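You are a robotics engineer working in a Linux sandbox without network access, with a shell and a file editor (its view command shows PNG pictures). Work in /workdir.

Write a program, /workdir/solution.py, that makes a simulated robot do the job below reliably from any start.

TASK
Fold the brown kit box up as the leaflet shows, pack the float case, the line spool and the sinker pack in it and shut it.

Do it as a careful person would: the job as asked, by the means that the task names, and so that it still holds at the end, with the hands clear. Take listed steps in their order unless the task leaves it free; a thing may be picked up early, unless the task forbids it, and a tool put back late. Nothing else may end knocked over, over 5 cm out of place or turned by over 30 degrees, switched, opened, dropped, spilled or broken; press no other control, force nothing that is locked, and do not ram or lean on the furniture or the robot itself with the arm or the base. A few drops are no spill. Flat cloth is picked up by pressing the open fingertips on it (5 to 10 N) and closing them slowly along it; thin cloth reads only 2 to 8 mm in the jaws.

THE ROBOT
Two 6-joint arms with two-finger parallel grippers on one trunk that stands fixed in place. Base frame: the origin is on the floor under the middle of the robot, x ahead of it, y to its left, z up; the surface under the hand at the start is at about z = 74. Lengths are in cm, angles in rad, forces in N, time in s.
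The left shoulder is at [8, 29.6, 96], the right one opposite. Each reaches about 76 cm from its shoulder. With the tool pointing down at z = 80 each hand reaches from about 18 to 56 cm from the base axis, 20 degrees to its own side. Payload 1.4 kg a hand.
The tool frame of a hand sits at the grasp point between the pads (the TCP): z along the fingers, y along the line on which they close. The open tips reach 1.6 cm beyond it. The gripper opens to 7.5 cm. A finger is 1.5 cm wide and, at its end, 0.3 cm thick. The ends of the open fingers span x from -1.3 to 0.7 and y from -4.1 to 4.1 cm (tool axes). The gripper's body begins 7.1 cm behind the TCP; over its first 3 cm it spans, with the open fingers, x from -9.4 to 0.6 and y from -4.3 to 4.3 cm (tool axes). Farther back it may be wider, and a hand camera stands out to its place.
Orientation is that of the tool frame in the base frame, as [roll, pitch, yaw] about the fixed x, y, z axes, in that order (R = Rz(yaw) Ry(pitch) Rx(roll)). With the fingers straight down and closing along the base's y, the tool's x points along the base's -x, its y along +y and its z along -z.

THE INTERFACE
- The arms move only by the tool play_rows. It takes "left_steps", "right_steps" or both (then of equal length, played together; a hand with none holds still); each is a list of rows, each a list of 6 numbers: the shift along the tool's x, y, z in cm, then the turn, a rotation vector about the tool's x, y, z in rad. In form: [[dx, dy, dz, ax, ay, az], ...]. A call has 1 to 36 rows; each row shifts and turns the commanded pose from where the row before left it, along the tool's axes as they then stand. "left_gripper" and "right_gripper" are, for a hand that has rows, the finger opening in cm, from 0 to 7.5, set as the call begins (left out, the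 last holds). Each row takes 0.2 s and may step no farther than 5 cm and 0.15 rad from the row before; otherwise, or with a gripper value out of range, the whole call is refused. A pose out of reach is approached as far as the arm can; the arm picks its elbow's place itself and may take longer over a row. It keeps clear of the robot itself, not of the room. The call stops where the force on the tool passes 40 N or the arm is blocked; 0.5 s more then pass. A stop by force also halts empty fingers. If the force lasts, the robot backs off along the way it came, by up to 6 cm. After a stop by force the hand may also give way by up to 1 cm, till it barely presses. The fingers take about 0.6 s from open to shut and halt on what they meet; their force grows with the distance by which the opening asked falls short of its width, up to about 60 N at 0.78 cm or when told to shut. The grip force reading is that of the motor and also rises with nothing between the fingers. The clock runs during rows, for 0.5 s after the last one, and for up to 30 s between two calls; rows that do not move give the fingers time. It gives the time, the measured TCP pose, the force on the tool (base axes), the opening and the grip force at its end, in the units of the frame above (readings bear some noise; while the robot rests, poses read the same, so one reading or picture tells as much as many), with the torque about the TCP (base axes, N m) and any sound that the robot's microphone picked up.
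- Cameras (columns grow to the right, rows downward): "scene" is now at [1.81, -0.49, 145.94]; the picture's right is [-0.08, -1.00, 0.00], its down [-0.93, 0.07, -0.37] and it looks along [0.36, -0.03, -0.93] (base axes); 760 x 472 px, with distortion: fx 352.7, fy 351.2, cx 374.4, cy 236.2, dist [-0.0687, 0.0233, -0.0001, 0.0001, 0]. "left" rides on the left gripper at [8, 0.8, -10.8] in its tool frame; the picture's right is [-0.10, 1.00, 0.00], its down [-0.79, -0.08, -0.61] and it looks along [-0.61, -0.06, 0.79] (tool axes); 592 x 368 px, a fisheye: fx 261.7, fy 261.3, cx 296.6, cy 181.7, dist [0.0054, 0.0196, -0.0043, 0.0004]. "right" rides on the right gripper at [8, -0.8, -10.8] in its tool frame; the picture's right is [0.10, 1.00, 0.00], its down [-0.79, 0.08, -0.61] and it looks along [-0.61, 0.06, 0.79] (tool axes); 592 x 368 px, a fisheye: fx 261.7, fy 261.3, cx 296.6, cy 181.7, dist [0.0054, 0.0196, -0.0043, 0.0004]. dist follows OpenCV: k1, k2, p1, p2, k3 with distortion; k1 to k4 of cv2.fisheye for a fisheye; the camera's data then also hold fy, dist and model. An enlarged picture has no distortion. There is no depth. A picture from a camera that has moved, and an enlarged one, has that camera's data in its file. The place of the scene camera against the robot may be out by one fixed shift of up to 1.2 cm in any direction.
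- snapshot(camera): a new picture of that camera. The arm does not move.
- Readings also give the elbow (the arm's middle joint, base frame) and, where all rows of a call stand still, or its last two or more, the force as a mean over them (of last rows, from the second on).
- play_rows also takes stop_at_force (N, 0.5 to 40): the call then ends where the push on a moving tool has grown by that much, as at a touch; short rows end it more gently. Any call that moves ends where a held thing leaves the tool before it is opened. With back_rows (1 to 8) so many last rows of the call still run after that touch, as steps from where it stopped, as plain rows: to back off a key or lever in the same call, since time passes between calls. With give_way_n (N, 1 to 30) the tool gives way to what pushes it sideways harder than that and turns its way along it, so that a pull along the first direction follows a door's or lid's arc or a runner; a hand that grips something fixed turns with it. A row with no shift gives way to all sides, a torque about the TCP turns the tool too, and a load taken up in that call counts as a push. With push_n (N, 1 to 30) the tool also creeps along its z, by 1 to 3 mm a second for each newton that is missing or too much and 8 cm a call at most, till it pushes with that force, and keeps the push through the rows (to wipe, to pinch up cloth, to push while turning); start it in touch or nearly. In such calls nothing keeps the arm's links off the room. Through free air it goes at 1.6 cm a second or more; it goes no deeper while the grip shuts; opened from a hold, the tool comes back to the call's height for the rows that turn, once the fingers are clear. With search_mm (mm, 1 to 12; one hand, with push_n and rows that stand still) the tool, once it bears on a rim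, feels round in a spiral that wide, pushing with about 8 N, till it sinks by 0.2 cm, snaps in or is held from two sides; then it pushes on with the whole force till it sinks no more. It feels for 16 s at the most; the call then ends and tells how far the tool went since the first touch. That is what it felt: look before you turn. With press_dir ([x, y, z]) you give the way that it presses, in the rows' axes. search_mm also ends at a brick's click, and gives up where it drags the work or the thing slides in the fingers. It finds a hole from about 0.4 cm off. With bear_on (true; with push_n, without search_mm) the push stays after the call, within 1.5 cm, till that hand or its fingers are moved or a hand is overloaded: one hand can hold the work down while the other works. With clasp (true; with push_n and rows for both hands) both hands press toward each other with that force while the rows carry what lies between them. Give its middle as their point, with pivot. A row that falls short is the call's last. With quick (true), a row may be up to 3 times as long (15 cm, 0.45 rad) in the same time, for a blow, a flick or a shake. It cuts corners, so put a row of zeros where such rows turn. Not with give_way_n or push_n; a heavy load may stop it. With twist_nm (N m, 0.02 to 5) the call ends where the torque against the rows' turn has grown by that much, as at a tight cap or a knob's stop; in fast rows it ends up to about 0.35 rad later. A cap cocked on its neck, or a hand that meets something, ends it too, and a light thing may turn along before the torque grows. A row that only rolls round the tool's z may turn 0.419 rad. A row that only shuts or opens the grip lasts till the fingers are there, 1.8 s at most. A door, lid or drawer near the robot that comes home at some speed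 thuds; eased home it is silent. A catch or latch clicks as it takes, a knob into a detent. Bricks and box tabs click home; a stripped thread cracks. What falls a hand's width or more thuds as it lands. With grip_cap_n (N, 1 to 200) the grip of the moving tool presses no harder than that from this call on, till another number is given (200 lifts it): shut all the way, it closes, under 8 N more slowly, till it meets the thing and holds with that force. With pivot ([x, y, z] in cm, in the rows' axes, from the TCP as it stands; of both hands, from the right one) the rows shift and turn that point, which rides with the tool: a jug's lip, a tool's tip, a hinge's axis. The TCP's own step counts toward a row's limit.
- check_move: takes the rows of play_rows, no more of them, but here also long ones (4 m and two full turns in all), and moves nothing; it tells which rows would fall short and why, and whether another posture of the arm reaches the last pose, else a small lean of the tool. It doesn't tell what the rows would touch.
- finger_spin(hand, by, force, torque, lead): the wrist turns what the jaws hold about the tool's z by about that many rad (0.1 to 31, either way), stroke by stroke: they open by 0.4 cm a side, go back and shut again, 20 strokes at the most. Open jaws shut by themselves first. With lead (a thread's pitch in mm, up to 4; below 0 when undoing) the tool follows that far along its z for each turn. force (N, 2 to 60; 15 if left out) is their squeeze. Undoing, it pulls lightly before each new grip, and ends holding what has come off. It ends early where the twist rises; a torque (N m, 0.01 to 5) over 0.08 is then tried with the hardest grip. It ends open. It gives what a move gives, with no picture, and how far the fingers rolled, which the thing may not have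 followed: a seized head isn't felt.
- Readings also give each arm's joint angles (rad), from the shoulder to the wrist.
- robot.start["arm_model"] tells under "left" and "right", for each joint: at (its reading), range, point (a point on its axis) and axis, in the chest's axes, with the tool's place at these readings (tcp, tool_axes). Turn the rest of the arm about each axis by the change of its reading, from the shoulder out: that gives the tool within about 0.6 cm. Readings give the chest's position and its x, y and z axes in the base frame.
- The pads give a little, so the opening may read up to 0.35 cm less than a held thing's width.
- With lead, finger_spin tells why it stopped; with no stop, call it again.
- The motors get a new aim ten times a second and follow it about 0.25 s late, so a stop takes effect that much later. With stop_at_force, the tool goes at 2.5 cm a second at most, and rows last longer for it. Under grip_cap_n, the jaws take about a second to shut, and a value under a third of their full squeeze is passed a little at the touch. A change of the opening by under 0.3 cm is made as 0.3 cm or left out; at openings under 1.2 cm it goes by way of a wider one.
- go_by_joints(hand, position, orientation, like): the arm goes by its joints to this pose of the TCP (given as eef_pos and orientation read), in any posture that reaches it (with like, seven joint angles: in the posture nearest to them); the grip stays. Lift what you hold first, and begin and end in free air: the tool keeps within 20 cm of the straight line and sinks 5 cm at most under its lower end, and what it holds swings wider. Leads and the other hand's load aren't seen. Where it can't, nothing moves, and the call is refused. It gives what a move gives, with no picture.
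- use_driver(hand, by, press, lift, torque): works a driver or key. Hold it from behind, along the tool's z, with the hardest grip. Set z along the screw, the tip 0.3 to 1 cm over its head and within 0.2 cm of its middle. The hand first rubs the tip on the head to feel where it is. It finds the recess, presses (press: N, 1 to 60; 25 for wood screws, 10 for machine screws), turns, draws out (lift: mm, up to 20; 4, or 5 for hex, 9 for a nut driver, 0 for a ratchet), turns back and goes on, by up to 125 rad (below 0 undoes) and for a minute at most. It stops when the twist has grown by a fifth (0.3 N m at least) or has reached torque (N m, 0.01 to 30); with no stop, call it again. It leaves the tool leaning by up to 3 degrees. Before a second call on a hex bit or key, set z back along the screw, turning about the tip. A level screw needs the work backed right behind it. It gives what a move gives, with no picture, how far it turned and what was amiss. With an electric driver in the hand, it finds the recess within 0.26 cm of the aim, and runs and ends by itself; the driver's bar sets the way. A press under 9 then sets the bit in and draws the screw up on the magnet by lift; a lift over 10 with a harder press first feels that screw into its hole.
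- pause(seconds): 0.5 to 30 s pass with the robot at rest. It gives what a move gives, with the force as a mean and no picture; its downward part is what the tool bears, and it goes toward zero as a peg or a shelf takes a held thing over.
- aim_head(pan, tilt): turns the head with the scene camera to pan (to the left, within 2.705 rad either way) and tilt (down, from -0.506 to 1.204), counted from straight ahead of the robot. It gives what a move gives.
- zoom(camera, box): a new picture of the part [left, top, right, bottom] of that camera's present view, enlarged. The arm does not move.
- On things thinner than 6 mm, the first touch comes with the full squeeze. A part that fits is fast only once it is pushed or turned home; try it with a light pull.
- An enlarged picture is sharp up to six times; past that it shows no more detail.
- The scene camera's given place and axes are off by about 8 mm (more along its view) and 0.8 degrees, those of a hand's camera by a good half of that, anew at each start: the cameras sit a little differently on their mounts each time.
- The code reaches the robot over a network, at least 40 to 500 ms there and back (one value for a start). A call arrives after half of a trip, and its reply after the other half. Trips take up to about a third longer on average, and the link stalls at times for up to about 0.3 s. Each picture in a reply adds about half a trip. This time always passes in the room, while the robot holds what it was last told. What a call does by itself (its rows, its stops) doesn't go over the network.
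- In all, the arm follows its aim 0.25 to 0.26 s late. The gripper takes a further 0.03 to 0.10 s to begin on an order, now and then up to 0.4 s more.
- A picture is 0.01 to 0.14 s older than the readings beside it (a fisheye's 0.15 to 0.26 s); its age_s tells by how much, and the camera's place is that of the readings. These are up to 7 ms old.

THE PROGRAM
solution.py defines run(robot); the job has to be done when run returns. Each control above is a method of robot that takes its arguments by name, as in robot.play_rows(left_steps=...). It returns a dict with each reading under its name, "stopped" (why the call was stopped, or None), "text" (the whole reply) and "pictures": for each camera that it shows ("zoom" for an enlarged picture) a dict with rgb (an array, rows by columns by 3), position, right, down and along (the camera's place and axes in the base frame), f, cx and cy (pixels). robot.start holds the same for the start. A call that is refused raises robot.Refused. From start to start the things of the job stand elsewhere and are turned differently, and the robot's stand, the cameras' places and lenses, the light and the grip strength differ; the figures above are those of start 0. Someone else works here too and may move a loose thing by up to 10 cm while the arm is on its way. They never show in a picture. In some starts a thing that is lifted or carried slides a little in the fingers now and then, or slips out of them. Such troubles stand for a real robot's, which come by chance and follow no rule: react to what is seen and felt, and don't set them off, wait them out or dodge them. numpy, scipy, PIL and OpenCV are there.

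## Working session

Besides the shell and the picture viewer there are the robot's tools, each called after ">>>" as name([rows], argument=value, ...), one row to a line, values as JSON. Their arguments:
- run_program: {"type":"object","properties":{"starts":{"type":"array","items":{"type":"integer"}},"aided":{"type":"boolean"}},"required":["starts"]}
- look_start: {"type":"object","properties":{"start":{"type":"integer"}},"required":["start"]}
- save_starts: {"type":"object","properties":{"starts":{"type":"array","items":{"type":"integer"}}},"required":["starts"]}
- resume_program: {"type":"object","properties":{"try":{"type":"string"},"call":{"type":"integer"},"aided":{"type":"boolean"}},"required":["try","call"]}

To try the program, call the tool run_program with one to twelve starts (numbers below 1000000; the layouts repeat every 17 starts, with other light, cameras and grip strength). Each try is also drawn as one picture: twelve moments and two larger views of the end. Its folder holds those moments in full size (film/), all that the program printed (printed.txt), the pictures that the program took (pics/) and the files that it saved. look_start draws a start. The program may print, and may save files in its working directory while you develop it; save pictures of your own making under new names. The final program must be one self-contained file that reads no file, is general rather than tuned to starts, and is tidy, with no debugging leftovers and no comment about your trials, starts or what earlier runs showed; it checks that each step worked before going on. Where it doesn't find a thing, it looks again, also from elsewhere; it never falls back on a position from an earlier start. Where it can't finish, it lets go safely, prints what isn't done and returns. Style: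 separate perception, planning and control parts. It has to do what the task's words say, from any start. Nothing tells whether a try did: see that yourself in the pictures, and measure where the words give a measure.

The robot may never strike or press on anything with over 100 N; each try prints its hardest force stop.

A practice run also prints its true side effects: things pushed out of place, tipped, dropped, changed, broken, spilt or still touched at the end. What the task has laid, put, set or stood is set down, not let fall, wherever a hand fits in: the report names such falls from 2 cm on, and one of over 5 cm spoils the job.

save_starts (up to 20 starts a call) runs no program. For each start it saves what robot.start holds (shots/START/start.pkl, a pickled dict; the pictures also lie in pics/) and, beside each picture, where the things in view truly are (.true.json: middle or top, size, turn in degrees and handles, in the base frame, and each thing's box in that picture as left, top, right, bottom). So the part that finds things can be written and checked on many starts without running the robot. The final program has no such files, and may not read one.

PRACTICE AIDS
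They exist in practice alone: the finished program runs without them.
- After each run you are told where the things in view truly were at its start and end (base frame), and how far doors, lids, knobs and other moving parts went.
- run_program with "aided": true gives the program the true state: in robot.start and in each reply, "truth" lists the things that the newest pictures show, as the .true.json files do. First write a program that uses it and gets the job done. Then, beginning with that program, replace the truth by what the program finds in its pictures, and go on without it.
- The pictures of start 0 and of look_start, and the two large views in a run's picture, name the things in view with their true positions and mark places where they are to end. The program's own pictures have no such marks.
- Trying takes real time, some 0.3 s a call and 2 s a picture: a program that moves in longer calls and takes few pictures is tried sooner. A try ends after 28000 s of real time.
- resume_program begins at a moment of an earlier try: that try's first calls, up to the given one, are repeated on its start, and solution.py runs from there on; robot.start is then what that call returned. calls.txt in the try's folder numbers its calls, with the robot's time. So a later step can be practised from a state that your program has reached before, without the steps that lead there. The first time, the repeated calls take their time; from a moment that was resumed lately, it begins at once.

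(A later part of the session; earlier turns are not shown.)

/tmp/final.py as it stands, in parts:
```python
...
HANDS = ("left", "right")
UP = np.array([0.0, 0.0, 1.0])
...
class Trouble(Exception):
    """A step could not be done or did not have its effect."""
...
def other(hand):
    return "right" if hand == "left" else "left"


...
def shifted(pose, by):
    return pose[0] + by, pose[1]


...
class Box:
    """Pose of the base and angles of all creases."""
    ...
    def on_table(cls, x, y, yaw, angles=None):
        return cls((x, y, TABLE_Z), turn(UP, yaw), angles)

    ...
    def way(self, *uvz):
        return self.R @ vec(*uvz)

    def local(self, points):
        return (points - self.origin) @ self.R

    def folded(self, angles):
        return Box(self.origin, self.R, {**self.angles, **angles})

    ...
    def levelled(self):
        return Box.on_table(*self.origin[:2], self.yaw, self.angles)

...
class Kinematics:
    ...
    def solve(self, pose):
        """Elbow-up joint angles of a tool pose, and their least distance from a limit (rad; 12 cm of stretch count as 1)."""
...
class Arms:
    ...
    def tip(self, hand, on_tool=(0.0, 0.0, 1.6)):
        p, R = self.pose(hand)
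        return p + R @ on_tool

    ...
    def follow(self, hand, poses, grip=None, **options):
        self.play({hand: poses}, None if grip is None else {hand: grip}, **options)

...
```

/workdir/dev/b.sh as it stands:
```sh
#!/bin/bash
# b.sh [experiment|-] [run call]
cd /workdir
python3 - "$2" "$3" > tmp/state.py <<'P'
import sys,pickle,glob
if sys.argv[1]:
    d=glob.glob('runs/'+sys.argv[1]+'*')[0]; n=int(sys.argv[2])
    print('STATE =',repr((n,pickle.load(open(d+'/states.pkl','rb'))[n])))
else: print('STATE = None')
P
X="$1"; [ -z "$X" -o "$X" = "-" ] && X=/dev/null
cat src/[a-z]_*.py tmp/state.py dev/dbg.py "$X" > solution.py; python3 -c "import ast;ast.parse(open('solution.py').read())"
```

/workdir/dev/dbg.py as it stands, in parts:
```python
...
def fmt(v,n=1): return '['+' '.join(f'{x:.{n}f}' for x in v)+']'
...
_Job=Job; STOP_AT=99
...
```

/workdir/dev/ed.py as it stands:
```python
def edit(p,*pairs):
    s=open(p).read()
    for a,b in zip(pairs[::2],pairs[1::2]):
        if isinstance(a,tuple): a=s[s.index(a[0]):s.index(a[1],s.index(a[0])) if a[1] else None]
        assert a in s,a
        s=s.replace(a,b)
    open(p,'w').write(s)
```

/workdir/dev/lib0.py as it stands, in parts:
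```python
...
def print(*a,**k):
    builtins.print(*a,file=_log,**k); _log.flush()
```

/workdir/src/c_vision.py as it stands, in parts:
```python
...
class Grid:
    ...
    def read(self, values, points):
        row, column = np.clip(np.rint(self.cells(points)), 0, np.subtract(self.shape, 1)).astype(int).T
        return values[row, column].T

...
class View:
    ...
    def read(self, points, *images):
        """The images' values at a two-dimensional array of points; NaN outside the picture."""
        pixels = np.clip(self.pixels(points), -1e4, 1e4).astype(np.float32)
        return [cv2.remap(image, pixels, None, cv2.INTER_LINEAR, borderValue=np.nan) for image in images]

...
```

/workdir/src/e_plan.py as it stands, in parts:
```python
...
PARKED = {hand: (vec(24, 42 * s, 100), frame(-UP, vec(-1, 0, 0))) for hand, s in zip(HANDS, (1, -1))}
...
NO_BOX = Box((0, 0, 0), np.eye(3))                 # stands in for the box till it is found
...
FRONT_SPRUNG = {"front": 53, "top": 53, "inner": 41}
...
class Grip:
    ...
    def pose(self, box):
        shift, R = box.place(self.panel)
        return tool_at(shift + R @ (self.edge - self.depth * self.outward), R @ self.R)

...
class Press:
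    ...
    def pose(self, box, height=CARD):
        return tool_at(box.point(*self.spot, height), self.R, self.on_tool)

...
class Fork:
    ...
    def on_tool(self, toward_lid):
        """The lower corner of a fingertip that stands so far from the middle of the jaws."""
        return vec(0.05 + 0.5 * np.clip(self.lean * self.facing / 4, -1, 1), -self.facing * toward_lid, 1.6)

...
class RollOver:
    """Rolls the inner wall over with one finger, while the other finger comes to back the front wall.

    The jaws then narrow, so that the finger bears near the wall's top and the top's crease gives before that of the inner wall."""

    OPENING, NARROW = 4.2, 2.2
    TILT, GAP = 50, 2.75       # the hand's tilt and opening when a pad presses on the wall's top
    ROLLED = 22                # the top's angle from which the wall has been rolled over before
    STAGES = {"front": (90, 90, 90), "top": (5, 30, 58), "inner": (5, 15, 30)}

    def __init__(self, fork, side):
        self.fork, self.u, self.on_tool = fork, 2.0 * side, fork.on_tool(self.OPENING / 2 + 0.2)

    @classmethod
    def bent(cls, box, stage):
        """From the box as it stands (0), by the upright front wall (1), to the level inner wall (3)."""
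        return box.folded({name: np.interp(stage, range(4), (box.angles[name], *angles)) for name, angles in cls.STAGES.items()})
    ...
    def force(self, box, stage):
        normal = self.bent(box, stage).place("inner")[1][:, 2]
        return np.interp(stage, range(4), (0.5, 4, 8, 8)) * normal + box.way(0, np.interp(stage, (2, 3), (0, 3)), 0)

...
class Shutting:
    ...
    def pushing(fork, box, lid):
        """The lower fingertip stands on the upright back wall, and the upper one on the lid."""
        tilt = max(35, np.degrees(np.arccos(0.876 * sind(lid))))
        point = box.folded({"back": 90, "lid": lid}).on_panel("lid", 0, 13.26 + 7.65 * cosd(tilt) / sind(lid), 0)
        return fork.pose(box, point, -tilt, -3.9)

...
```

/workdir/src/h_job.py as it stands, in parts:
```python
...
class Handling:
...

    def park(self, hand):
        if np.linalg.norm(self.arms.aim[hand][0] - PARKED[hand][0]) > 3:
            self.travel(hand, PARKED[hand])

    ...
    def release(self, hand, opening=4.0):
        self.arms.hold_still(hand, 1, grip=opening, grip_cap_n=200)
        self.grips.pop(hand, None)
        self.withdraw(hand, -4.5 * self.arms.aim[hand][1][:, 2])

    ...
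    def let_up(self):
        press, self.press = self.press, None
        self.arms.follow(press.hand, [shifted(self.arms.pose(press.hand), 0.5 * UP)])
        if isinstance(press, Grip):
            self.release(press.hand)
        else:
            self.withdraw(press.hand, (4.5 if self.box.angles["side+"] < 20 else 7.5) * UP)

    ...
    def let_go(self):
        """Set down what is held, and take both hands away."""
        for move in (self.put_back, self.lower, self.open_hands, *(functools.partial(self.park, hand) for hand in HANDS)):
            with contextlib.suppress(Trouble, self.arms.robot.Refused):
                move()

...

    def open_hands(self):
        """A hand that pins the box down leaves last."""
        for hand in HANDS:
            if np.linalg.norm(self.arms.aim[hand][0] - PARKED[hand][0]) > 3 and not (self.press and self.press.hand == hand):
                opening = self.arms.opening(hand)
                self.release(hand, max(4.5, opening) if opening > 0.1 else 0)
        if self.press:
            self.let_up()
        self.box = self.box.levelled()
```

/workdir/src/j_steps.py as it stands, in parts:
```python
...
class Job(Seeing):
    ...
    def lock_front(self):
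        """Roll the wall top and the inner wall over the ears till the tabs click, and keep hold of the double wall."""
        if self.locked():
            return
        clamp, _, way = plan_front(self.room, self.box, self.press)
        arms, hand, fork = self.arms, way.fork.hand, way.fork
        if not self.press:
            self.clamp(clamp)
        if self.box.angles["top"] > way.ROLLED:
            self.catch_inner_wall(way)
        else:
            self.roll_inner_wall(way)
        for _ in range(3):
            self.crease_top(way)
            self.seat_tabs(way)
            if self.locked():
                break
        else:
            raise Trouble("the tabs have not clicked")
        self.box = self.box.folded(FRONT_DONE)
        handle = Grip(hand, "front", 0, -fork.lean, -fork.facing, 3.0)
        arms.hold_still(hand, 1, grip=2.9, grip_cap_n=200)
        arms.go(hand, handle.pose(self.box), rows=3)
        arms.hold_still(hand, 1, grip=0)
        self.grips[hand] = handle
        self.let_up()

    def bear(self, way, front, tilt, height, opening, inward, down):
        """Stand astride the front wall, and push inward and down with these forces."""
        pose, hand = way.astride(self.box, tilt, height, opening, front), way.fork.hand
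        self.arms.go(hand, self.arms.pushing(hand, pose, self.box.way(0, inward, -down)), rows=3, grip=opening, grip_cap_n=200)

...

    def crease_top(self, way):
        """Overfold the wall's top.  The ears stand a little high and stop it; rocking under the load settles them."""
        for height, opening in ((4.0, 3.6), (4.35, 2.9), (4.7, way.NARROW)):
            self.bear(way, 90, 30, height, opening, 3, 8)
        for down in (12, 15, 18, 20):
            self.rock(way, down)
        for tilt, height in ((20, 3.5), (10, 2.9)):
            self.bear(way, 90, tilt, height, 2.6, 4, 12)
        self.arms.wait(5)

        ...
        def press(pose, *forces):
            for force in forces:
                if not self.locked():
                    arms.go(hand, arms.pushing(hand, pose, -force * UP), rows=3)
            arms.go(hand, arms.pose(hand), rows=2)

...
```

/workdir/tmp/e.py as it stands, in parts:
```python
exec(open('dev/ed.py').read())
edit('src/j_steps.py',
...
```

View /workdir/runs/093_start220/film.png

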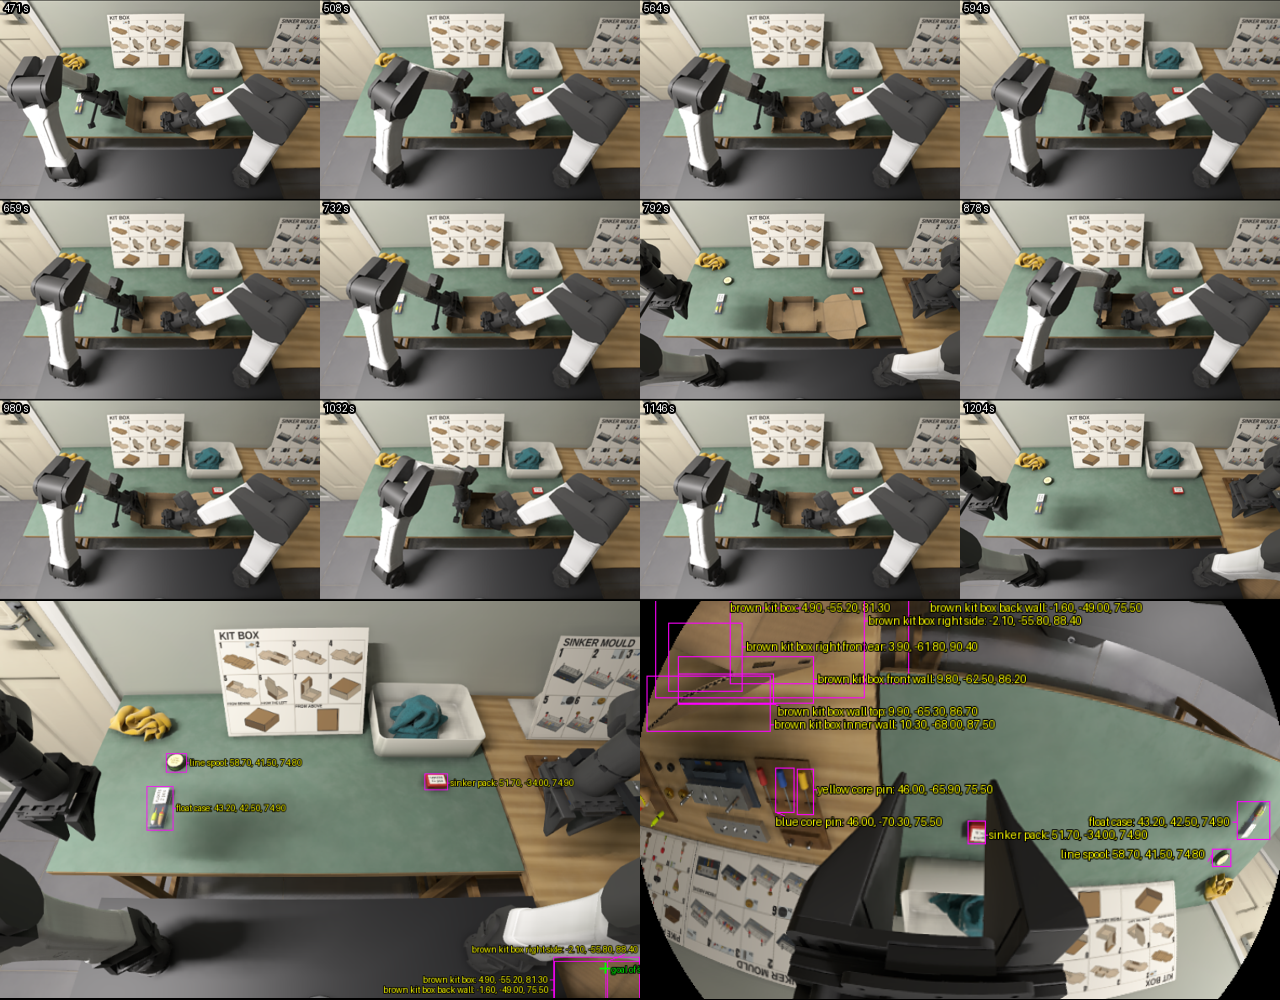

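```bash
cd /workdir && sed -n '452,469p' runs/093_start220/log.txt | cut -c1-200; grep -n "^def route" -A50 src/e_plan.py
```

```text
  #687 1184s l3[18.3 -48.3 23.8] F[-0 0 -0] w2.2/0 
  #688 1185s l3[17.0 -43.4 23.0] F[0 0 0] w2.2/0 
  #689 1187s l3[16.6 -42.0 23.0] F[-1 -0 1] w2.2/0 
  #690 1188s l3[16.1 -39.8 23.8] F[-0 -1 1] w2.2/0  B[38.7 -1.3]177
  #691 1189s l3[15.6 -38.5 24.5] F[0 0 -0] w2.2/0 
trouble: the front wall does not stand up
  #692 1190s l1[15.6 -38.5 24.5] F[0 1 1] w4.5/0 
  #693 1192s l4[15.7 -38.8 26.6] F[0 -1 -1] w4.5/0 
!! 693 left hand out of reach, approached as far as the arm can: row 3 (row 3: joint 4 at its end (1 is at the should [0 -1 1] [2 -3 22]
  #695 1194s l3[16.8 -42.6 24.4] F[0 1 -0] w4.5/0 
  #696 1200s r23[10.1 2.6 2.5] F[1 1 1] w0.2/58 T=-8 B=-2 s+=58 fe+=84 B[21.0 -49.2]78/51
 look #698 mis0 err [20.4 -5.8 -33.7][-22 49 65] F+66 T+60 I+42 L-7 fl+7 s++34 be++13 s-+30 fe-+5 | prior [40.1 -22.9 -28.1][-9 57 94] T
 look #700 mis0 err [31.1 -3.4 -43.0][-21 49 66] F+50 T+60 I+42 fl+7 s++34 be++13 s-+30 fe-+5 | prior [40.1 -22.8 -28.3][-8 57 94] T
trouble: the box is not found again
not done: lock the inner wall; fold the back wall; fold wing+; fold wing-; fold the flap; put the box ready for packing; pack the float case; pack the line spool; pack the sinker pack; shut the lid
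  #701 1203s r1[10.2 2.6 2.5] F[-0 0 2] w0.2/58  B[21.0 -49.3]78/50
  #702 1204s r1[10.8 -8.2 -19.1] F[0 -1 1] w4.0/0 F=48 B=-0 L=18 s+=67 fe+=83 fe-=83 B[11.0 -54.7]77/95
END 702 1204s cpu 6 F=48 T=-8 I=-1 L=18 fl=21 s+=67 w+=1 fe+=83 be+=80 s-=80 fe-=83 be-=91 B[11.0 -54.7]77/95
146:def route(room, box, hand, a, b, opening, beside):
147-    """Poses that take a hand from `a` to `b` through free air."""
148-    kinematics, rng = room.kinematics[hand], np.random.default_rng(0)
149-
150-    def strain(pose):
151-        stance = room.stance(hand, pose, opening)
152-        stance.room *= 2.5
153-        return room.strain(box, stance, beside, berth=5)
154-
155-    def exits(end):
156-        """Short straight moves away from an end of the route that are no tighter than the end."""
157-        limit, found = max(0.5, strain(end) + 0.1), [[]]
158-        for way in (UP, -end[1][:, 2]):
159-            line = list(itertools.takewhile(lambda pose: strain(pose) < limit,
160-                                            (shifted(end, way * 3 * i) for i in range(1, 8))))
161-            found += [line[:n] for n in (1, 2, 4, 7) if n <= len(line)]
162-        return found
163-
164-    def tightness(i, j):
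165-        poses = sweep(kinematics, stops[i], stops[j])[:-1]
166-        strains = list(itertools.takewhile(lambda value: value < 0.9, (strain(poses[k]) for k in rng.permutation(len(poses)))))
167-        return max(strains, default=0) if len(strains) == len(poses) else 1
168-
169-    outs, backs = exits(a), exits(b)
170-    stops = [([a] + out)[-1] for out in outs] + [([b] + back)[-1] for back in backs]
171-    ends = np.array([kinematics.solve(pose)[0] for pose in (a, b)])
172-    detours = [shifted(pose, height * UP) for pose in stops for height in (8, 16)] + [PARKED[hand]]
173-    detours += [kinematics.pose(rng.dirichlet((1, 1)) @ ends + rng.normal(0, 0.45, 6)) for _ in range(100)]
174-    stops += [pose for pose in detours if strain(pose) < 0.25][:50]
175-    joints, points = np.array([kinematics.solve(pose)[0] for pose in stops]), np.array([pose[0] for pose in stops])
176-    source, sink = len(stops), len(stops) + 1
177-    rows = np.full((sink + 1, sink + 1), np.inf)
178-    rows[:source, :source] = 6 + np.maximum(abs(joints[:, None] - joints).max(2) / 0.11, np.linalg.norm(points[:, None] - points, axis=2) / 3.5)
179-    rows[source, :len(outs)] = [1 + len(out) for out in outs]
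180-    rows[len(outs):len(outs) + len(backs), sink] = [1 + len(back) for back in backs]
181-    checked = set()
182-    for _ in range(600):
183-        before, way = dijkstra(rows, indices=source, return_predecessors=True)[1], [sink]
184-        if before[sink] < 0:
185-            break
186-        while before[way[0]] != source:
187-            way.insert(0, before[way[0]])
188-        legs = list(zip(way, way[1:-1]))
189-        if checked.issuperset(legs):
190-            out, back = outs[way[0]], backs[way[-2] - len(outs)]
191-            return out + [pose for i, j in legs for pose in sweep(kinematics, stops[i], stops[j])] + back[-2::-1] + [b] * bool(back)
192-        for leg in set(legs) - checked:
193-            checked.add(leg)
194-            tight = tightness(*leg)
195-            rows[leg] += np.inf if tight >= 0.9 else 150 * max(0, tight - 0.35)
196-    raise Trouble(f"no free way for the {hand} hand")
```

```bash
cd /workdir && grep -n "NO_BOX" src/*.py | cut -c1-150; grep -n "def look_anew" -A24 src/i_seeing.py; grep -n "^class Fork" -A26 src/e_plan.py
```

```text
src/e_plan.py:13:NO_BOX = Box((0, 0, 0), np.eye(3))                 # stands in for the box till it is found
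src/h_job.py:17:        self.box, self.press, self.cargo, self.grips, self.packed = NO_BOX, None, None, self.arms.laden, {}
src/h_job.py:47:            least = self.room.strain(NO_BOX, stance) if as_it_is else 0
src/h_job.py:60:                self.make_way(other(hand), [(NO_BOX, self.room.stance(hand, pose, opening or 0))])
src/j_steps.py:16:        if self.box is not NO_BOX:
101:    def look_anew(self):
102-        """Find the box again when little is known of how it stands; the lid may have sprung back."""
103-        believed = self.box
104-        for kept in (0.55, 1):
105-            with contextlib.suppress(Trouble):
106-                self.box = believed.folded({name: kept * believed.angles[name] for name in ("back", "lid")})
107-                return self.look(**{name: 10 if "ear" in name else 25 for name in CREASES})
108-        raise Trouble("the box is not found again")
109-
110-    def check_fold(self, panel, least):
111-        self.look(**{panel: 15})
112-        if self.box.angles[panel] < least:
113-            raise Trouble(f"the {panel} has sprung back")
114-
115-    # ---- the items
116-
117-    def inside(self, item):
118-        return max(abs(self.box.local(item.centre)[:2])) < 8
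119-
120-    def vacant(self, name):
121-        """A test of where an item's middle can be: on the table, and clear of the other items."""
122-        items = [*self.room.items.values(), *(in_box(packed, slot[:2], self.box, slot[2]) for packed, slot in self.packed.items())]
123-        return lambda points: np.all([self.room.table.margin(points) > 1] + [item.distance(points) > 1.5 for item in items if item.name != name], 0)
124-
125-    def note_item(self, view, score, item, least=LIKENESS):
281:class Fork:
282-    """A hand on the box's middle line whose jaws close along v; it leans by `lean` toward +u."""
283-
284-    def __init__(self, hand, lean, facing):
285-        self.hand, self.lean, self.facing = hand, lean, facing
286-
287-    @classmethod
288-    def options(cls, hand, box):
289-        """The hand's camera is on the robot's side."""
290-        return [(abs(lean) / 50, cls(hand, lean, -np.sign(box.R[0, 0]))) for lean in range(-40, 41, 10)]
291-
292-    def on_tool(self, toward_lid):
293-        """The lower corner of a fingertip that stands so far from the middle of the jaws."""
294-        return vec(0.05 + 0.5 * np.clip(self.lean * self.facing / 4, -1, 1), -self.facing * toward_lid, 1.6)
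295-
296-    def pose(self, box, point, tilt, toward_lid):
297-        """The pose with that fingertip at `point`, the hand tilted toward the front by `tilt`."""
298-        across = box.way(1, 0, 0)
299-        R = turn(across, tilt) @ frame(box.way(-sind(self.lean), 0, -cosd(self.lean)), across * self.facing)
300-        return tool_at(point, R, self.on_tool(toward_lid))
301-
302-
303-class Push:
304-    """Shut fingertips on the table that push the flat blank by a cut edge."""
305-
306-    MIDDLE, RADIUS = vec(0, 6.3, 0), 17        # of the blank's friction on the table
307-    EDGES = ([(s * u, v, -90 * s) for s in (1, -1) for u, v in ((13.6, -10), (13.77, -2), (13.77, 6), (12.55, 23))]
```

```bash
cd /workdir && cp old/src_085/j_steps.py src/j_steps.py && cp old/src_085/e_plan.py src/e_plan.py && python3 - <<'E'
exec(open('dev/ed.py').read())
edit('src/j_steps.py',
'''        for _ in range(3):
            self.crease_top(way)''',
'''        self.get_astride(way)
        for _ in range(3):
            self.crease_top(way)''',
'''    def crease_top(self, way):''',
'''    def get_astride(self, way):
        """Where the outer fingertip has landed on the wall's top, spread the jaws till it slips off."""
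        for opening in (5.6, 6.4, 7.2):
            if self.box.local(self.arms.tip(way.fork.hand, way.on_outer))[2] < way.PERCHED:
                return
            self.bear(way, 75, 33, 3.6, opening, 2, 5)
            self.bear(way, 90, 30, 3.7, way.OPENING, 5, 4)
        raise Trouble("the jaws do not get astride the front wall")

    def crease_top(self, way):''')
edit('src/e_plan.py',
'''    STAGES = {"front": (90, 90, 90)''',
'''    PERCHED = 4.6              # the height above which the outer fingertip stands on the wall's top, and not before the wall
    STAGES = {"front": (90, 90, 90)''',
'''        self.fork, self.u, self.on_tool = fork, 2.0 * side, fork.on_tool(self.OPENING / 2 + 0.2)
''',
'''        self.fork, self.u = fork, 2.0 * side
        self.on_tool, self.on_outer = fork.on_tool(self.OPENING / 2 + 0.2), fork.on_tool(-self.OPENING / 2)
''')
edit('src/h_job.py',
'''        self.arms.follow(press.hand, [shifted(self.arms.pose(press.hand), 0.5 * UP)])
''',
'''        with contextlib.suppress(Stopped):
            self.arms.follow(press.hand, [shifted(self.arms.pose(press.hand), 0.5 * UP)])
''',
'''        """Set down what is held, and take both hands away."""
        for move in (self.put_back, self.lower, self.open_hands, *(functools.partial(self.park, hand) for hand in HANDS)):
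''',
'''        """Set down what is held, and take both hands away; a hand that pins the box down leaves last."""
        hands = (other(self.press.hand), self.press.hand) if self.press else HANDS
        leaving = [functools.partial(method, hand) for method in (self.open_hand, self.park) for hand in hands]
        for move in (self.put_back, self.lower, *leaving):
''',
'''    def open_hands(self):
        """A hand that pins the box down leaves last."""
        for hand in HANDS:
            if np.linalg.norm(self.arms.aim[hand][0] - PARKED[hand][0]) > 3 and not (self.press and self.press.hand == hand):
                opening = self.arms.opening(hand)
                self.release(hand, max(4.5, opening) if opening > 0.1 else 0)
        if self.press:
            self.let_up()
        self.box = self.box.levelled()
''',
'''    def open_hand(self, hand):
        opening = self.arms.opening(hand)
        if self.box is not NO_BOX:
            self.box = self.box.levelled()
        if self.press and self.press.hand == hand:
            self.let_up()
        elif not self.parked(hand):
            self.release(hand, max(4.5, opening) if opening > 0.1 else 0)
''',
'''    def park(self, hand):
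        if np.linalg.norm(self.arms.aim[hand][0] - PARKED[hand][0]) > 3:
''',
'''    def parked(self, hand):
        return np.linalg.norm(self.arms.aim[hand][0] - PARKED[hand][0]) < 3

    def park(self, hand):
        if not self.parked(hand):
''')
E
cat > dev/x60.py <<'E'
STOP_AT=11
_rolled=_Job.roll_inner_wall
def _roll(J,way):
    if getattr(J,'once',0): return _rolled(J,way)
    J.once=1
    A=J.arms; hand=way.fork.hand
    A.reply=A.robot.r.start
    box=Box.on_table(35.8,-0.1,179.3,J.box.angles); J.box=box.folded(FRONT_SPRUNG)
    A.aim[hand]=A.pushing(hand,way.pose(box,3),way.force(box,3),way.on_tool)
    A.sent[hand]=A.calibration[hand].read(A.aim[hand],A.kinematics[hand].solve(A.aim[hand])[0],0*A.LAG)
    print('tip',fmt(J.box.local(A.tip(hand,way.on_outer))))
Job.roll_inner_wall=_roll
E
grep -n "def survey" -A32 src/i_seeing.py; dev/b.sh dev/x60.py 087_start220 234
```

```text
17:    def survey(self):
18-        for hand in HANDS:
19-            self.park(hand)
20-        for pan in (0.0, 0.15, -0.15):
21-            self.arms.reply = self.arms.robot.aim_head(pan=pan, tilt=1.03)
22-            if self.find_blank() and self.calibrate():
23-                return self.map_table()
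24-        raise Trouble("the flat blank is not found")
25-
26-    def map_table(self):
27-        """Find the free part of the table top and the items on it; the hands' cameras help where the scene camera fails."""
28-        room, scene = self.room, self.eyes.view("scene")
29-        room.table = Table(find_top(scene, self.box.solids()))
30-        self.watch_items()
31-        missing = [name for name in Item.SIZES if name not in room.items]
32-        if missing or scene.glare(MAP.points)[room.table.top].mean() > 0.04:
33-            views = self.look_round()
34-            room.table = Table(find_top(scene, self.box.solids(), views))
35-            for name in missing:
36-                self.search_views(name, views)
37-
38-    def look_round(self):
39-        """Views of the table through each hand's camera, from several places."""
40-        views = []
41-        for hand, side in zip(HANDS, (1, -1)):
42-            for ahead in (20, 10, 0):
43-                with contextlib.suppress(Trouble):
44-                    self.travel(hand, shifted(PARKED[hand], ahead * vec(1, -0.6 * side, 0)))
45-                    views.append(self.eyes.view(hand))
46-        return views
47-
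48-    def find_blank(self):
49-        view = self.eyes.view("scene")
```

>>> resume_program(try="086_start220", call=223, aided=true)

```text
start 220: the program ran to its end; ended at 528 s after 34 calls; force stops 0; side effects: kit box front is still touched; kit box inner is still touched; picture: runs/094_start220/film.png
truly, at the start (base frame, cm): brown kit box middle [45.5, 18.1, 74.1], turned -150.0 degrees; float case middle [43.2, 42.5, 74.9], turned 2.0 degrees; brown kit box inside top [45.6, 17.9, 74.3], turned -150.0 degrees; line spool middle [58.7, 41.5, 74.8], turned -101.0 degrees; sinker pack middle [42.8, -27.9, 74.9], turned -82.0 degrees; brown kit box right front ear middle [30.5, 21.9, 74.1], turned to -0.0 degrees (shut 90.0, open 0.0); brown kit box inner wall middle [37.4, 32.4, 74.1], turned to -0.0 degrees (shut 90.0, open 0.0); brown kit box right back ear middle [41.1, 3.3, 74.1], turned to 0.0 degrees (shut 90.0, open 0.0); brown kit box wall top middle [38.8, 29.9, 74.1], turned to -0.0 degrees (shut 90.0, open 0.0); brown kit box front wall middle [40.2, 27.4, 74.1], turned to -0.0 degrees (shut 90.0, open 0.0); brown kit box right side middle [35.8, 12.5, 74.1], turned to 0.0 degrees (shut 90.0, open 0.0); brown kit box right lid wing middle [47.2, -5.4, 74.1], turned to 0.0 degrees (shut 90.0, open 0.0); brown kit box left front ear middle [49.9, 33.0, 74.1], turned to -0.0 degrees (shut 90.0, open 0.0); brown kit box back wall middle [50.9, 8.8, 74.1], turned to -0.0 degrees (shut 90.0, open 0.0); brown kit box lid middle [55.9, -0.1, 74.1], turned to 0.0 degrees (shut 90.0, open 0.0); brown kit box left side middle [55.3, 23.6, 74.1], turned to 0.0 degrees (shut 90.0, open 0.0)
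truly, at the end (base frame, cm): brown kit box middle [36.0, -0.3, 74.2], turned 180.0 degrees; float case middle [43.2, 42.5, 74.9], turned 2.0 degrees; brown kit box inside top [36.0, -0.4, 74.4], turned 180.0 degrees; line spool middle [58.7, 41.5, 74.8], turned -101.0 degrees; sinker pack middle [51.6, -33.8, 74.9], turned -90.0 degrees; brown kit box wall top middle [36.1, 7.6, 79.3], turned to 80.4 degrees (shut 90.0, open 0.0); brown kit box inner wall middle [36.1, 7.3, 76.9], turned to 100.0 degrees (shut 90.0, open 0.0); brown kit box front wall middle [36.1, 7.9, 76.7], turned to 89.7 degrees (shut 90.0, open 0.0); brown kit box right back ear middle [30.3, -8.0, 76.7], turned to 91.8 degrees (shut 90.0, open 0.0); brown kit box right front ear middle [30.4, 7.6, 76.7], turned to 89.6 degrees (shut 90.0, open 0.0); brown kit box left front ear middle [41.9, 7.5, 76.8], turned to 89.6 degrees (shut 90.0, open 0.0); brown kit box right side middle [27.5, -0.2, 76.8], turned to 91.4 degrees (shut 90.0, open 0.0); brown kit box back wall middle [36.0, -11.0, 74.2], turned to -1.0 degrees (shut 90.0, open 0.0); brown kit box left side middle [44.7, -0.3, 76.8], turned to 88.7 degrees (shut 90.0, open 0.0); brown kit box right lid wing middle [25.7, -21.2, 76.0], turned to 1.3 degrees (shut 90.0, open 0.0); brown kit box left back ear middle [41.8, -8.0, 76.8], turned to 91.5 degrees (shut 90.0, open 0.0)
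truly, parts that move: brown kit box right front ear turns from 90 (shut) to 0 (open) degrees: -0 at the start, -0 to 96.4 on the way, 89.6 at the end; brown kit box inner wall turns from 90 (shut) to 0 (open) degrees: -0 at the start, -0 to 108.4 on the way, 100 at the end; brown kit box right back ear turns from 90 (shut) to 0 (open) degrees: 0 at the start, 0 to 91.9 on the way, 91.8 at the end; brown kit box wall top turns from 90 (shut) to 0 (open) degrees: -0 at the start, -0 to 97.4 on the way, 80.4 at the end; brown kit box front wall turns from 90 (shut) to 0 (open) degrees: -0 at the start, -0 to 90.7 on the way, 89.7 at the end; brown kit box right side turns from 90 (shut) to 0 (open) degrees: 0 at the start, 0 to 91.9 on the way, 91.4 at the end; brown kit box right lid wing turns from 90 (shut) to 0 (open) degrees: 0 at the start, 0 to 1.3 on the way, 1.3 at the end; brown kit box left front ear turns from 90 (shut) to 0 (open) degrees: -0 at the start, -0 to 98.2 on the way, 89.6 at the end
```

```bash
cd /workdir && cut -c1-130 runs/094_start220/log.txt | head -32
```

```text
== 10 lock the inner wall #235 0s (36.1,-0.2,180) F=91 T=49 I=13 L=14 fl=21 s+=92 w+=1 fe+=96 be+=92 s-=83 fe-=96 be-=92 B[35.7 -0
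tip [2.0 -8.1 4.9]
  #236 479s l3[1.6 -6.1 5.4] F[-0 -1 -4] w5.6/1 T=58 I=11 fe+=90 fe-=97
  #237 481s l3[1.7 -6.2 5.1] F[-1 6 -4] w4.2/1 T=64 I=13 fe+=93 s-=84 B[35.7 -0.1]179
  #238 482s l3[1.7 -6.6 4.8] F[-1 3 -7] w3.7/4 T=66 I=16 fe+=90
  #239 483s l3[1.7 -6.9 4.7] F[1 1 -5] w3.0/6 T=67 I=21 s-=85
  #240 485s l3[1.7 -7.2 4.6] F[2 2 -4] w2.4/10 T=69 I=31 s-=86 fe-=95
  #241 487s l3[1.7 -7.5 4.8] F[1 0 -1] w2.3/2 F=88 T=74 I=24 s-=88 fe-=90 B[35.9 -0.0]179
!! 241 stopped in row 3 (left hand): the held thing left the tool; the commanded pose is now the measured one [1 0 1] [-0 0 -0]
  #242 489s r4[8.8 3.4 2.1] F[-2 3 -21] w0.2/58 F=86 T=72 B[35.9 -0.1]179
  #243 490s l2[1.7 -8.4 4.4] F[0 -6 -12] w2.3/4 F=82 T=76 I=29 fe-=89
  #244 492s l3[1.8 -7.8 4.1] F[-0 1 -9] w2.1/9 F=84 T=84 I=35 s-=90
  #245 493s l3[1.8 -8.2 4.0] F[3 -7 -11] w2.1/9 
  #246 494s l3[1.8 -7.8 4.0] F[1 2 -13] w2.1/8 I=36
  #247 496s l3[1.8 -8.2 3.8] F[1 -9 -12] w2.1/9 I=38
  #248 497s l3[1.8 -7.8 3.9] F[-1 2 -15] w2.1/8 
  #249 498s l3[1.9 -8.2 3.7] F[1 -8 -14] w2.1/8 I=40
  #250 500s l3[1.8 -7.8 3.8] F[-0 2 -17] w2.1/7 I=41
  #251 501s l3[1.9 -7.3 3.3] F[-1 3 -11] w2.6/4 F=86 T=85 I=46
  #252 502s l3[2.0 -7.1 1.8] F[0 0 -5] w2.6/2 F=89 T=97 I=54
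  #254 510s l3[2.1 -6.8 0.5] F[-1 2 -2] w3.3/2 T=94 I=57
  #255 512s l3[2.1 -7.3 0.5] F[-0 1 1] w2.2/3 T=84 I=82 B[36.0 -0.1]179
!! 255 stopped in row 3 (left hand): the held thing left the tool; the commanded pose is now the measured one [-0 1 -1] [-1 0 1]
  #256 513s r4[8.8 3.4 2.2] F[-0 4 -23] w0.2/59  B[36.0 -0.1]180
  #257 514s l1[2.1 -7.6 1.3] F[0 -2 2] w2.2/1 I=80
  #258 516s l1[2.1 -8.0 1.4] F[1 -0 0] w0.8/58 F=90 T=72 I=108 s-=88
  #259 517s l1[2.1 -8.1 1.4] F[-1 0 -0] w0.9/12 
  #260 518s l3[2.0 -8.1 1.2] F[-1 -0 -9] w0.9/12 T=73 I=107
  #261 519s l3[2.1 -8.0 1.0] F[-2 -1 -14] w0.9/13 T=80 I=100 heard: click, click
  #262 520s l2[2.2 -8.0 1.3] F[-1 -1 0] w0.9/13 
  #263 522s l1[2.1 -8.0 1.2] F[0 -0 -0] w2.9/0 I=99
  #264 523s l3[0.4 -8.1 2.3] F[-1 1 1] w2.9/0 
```

```bash
cd /workdir && sed -i 's/PERCHED = 4.6 /PERCHED = 4.4 /' src/e_plan.py && cat src/[a-z]_*.py > solution.py && python3 -m pyflakes solution.py 2>/dev/null | head; diff old/solution_086.py solution.py; cp -r src old/src_095; cp solution.py old/solution_095.py
```

```text
1105a1106
>     PERCHED = 4.4              # the height above which the outer fingertip stands on the wall's top, and not before the wall
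1109c1110,1111
<         self.fork, self.u, self.on_tool = fork, 2.0 * side, fork.on_tool(self.OPENING / 2 + 0.2)
---
>         self.fork, self.u = fork, 2.0 * side
>         self.on_tool, self.on_outer = fork.on_tool(self.OPENING / 2 + 0.2), fork.on_tool(-self.OPENING / 2)
1809a1812,1814
>     def parked(self, hand):
>         return np.linalg.norm(self.arms.aim[hand][0] - PARKED[hand][0]) < 3
> 
1811c1816
<         if np.linalg.norm(self.arms.aim[hand][0] - PARKED[hand][0]) > 3:
---
>         if not self.parked(hand):
1919c1924
<         arms.go(hand, arms.pushing(hand, press.pose(self.box), -PINNING * UP, press.on_tool), rows=4)
---
>         arms.follow(hand, [arms.pushing(hand, press.pose(self.box), -force * UP, press.on_tool) for force in (0, 2, 4, 6, 10, 15, PINNING)])
1929c1934,1935
<         self.arms.follow(press.hand, [shifted(self.arms.pose(press.hand), 0.5 * UP)])
---
>         with contextlib.suppress(Stopped):
>             self.arms.follow(press.hand, [shifted(self.arms.pose(press.hand), 0.5 * UP)])
1980,1981c1986,1989
<         """Set down what is held, and take both hands away."""
<         for move in (self.put_back, self.lower, self.open_hands, *(functools.partial(self.park, hand) for hand in HANDS)):
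---
>         """Set down what is held, and take both hands away; a hand that pins the box down leaves last."""
>         hands = (other(self.press.hand), self.press.hand) if self.press else HANDS
>         leaving = [functools.partial(method, hand) for method in (self.open_hand, self.park) for hand in hands]
>         for move in (self.put_back, self.lower, *leaving):
1993,1999c2001,2005
<     def open_hands(self):
<         """A hand that pins the box down leaves last."""
<         for hand in HANDS:
<             if np.linalg.norm(self.arms.aim[hand][0] - PARKED[hand][0]) > 3 and not (self.press and self.press.hand == hand):
<                 opening = self.arms.opening(hand)
<                 self.release(hand, max(4.5, opening) if opening > 0.1 else 0)
<         if self.press:
---
>     def open_hand(self, hand):
>         opening = self.arms.opening(hand)
>         if self.box is not NO_BOX:
>             self.box = self.box.levelled()
>         if self.press and self.press.hand == hand:
2001c2007,2008
<         self.box = self.box.levelled()
---
>         elif not self.parked(hand):
>             self.release(hand, max(4.5, opening) if opening > 0.1 else 0)
2335a2343
>         self.get_astride(way)
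2368a2377,2385
> 
>     def get_astride(self, way):
>         """Where the outer fingertip has landed on the wall's top, spread the jaws till it slips off."""
>         for opening in (5.6, 6.4, 7.2):
>             if self.box.local(self.arms.tip(way.fork.hand, way.on_outer))[2] < way.PERCHED:
>                 return
>             self.bear(way, 75, 33, 3.6, opening, 2, 5)
>             self.bear(way, 90, 30, 3.7, way.OPENING, 5, 4)
>         raise Trouble("the jaws do not get astride the front wall")
```

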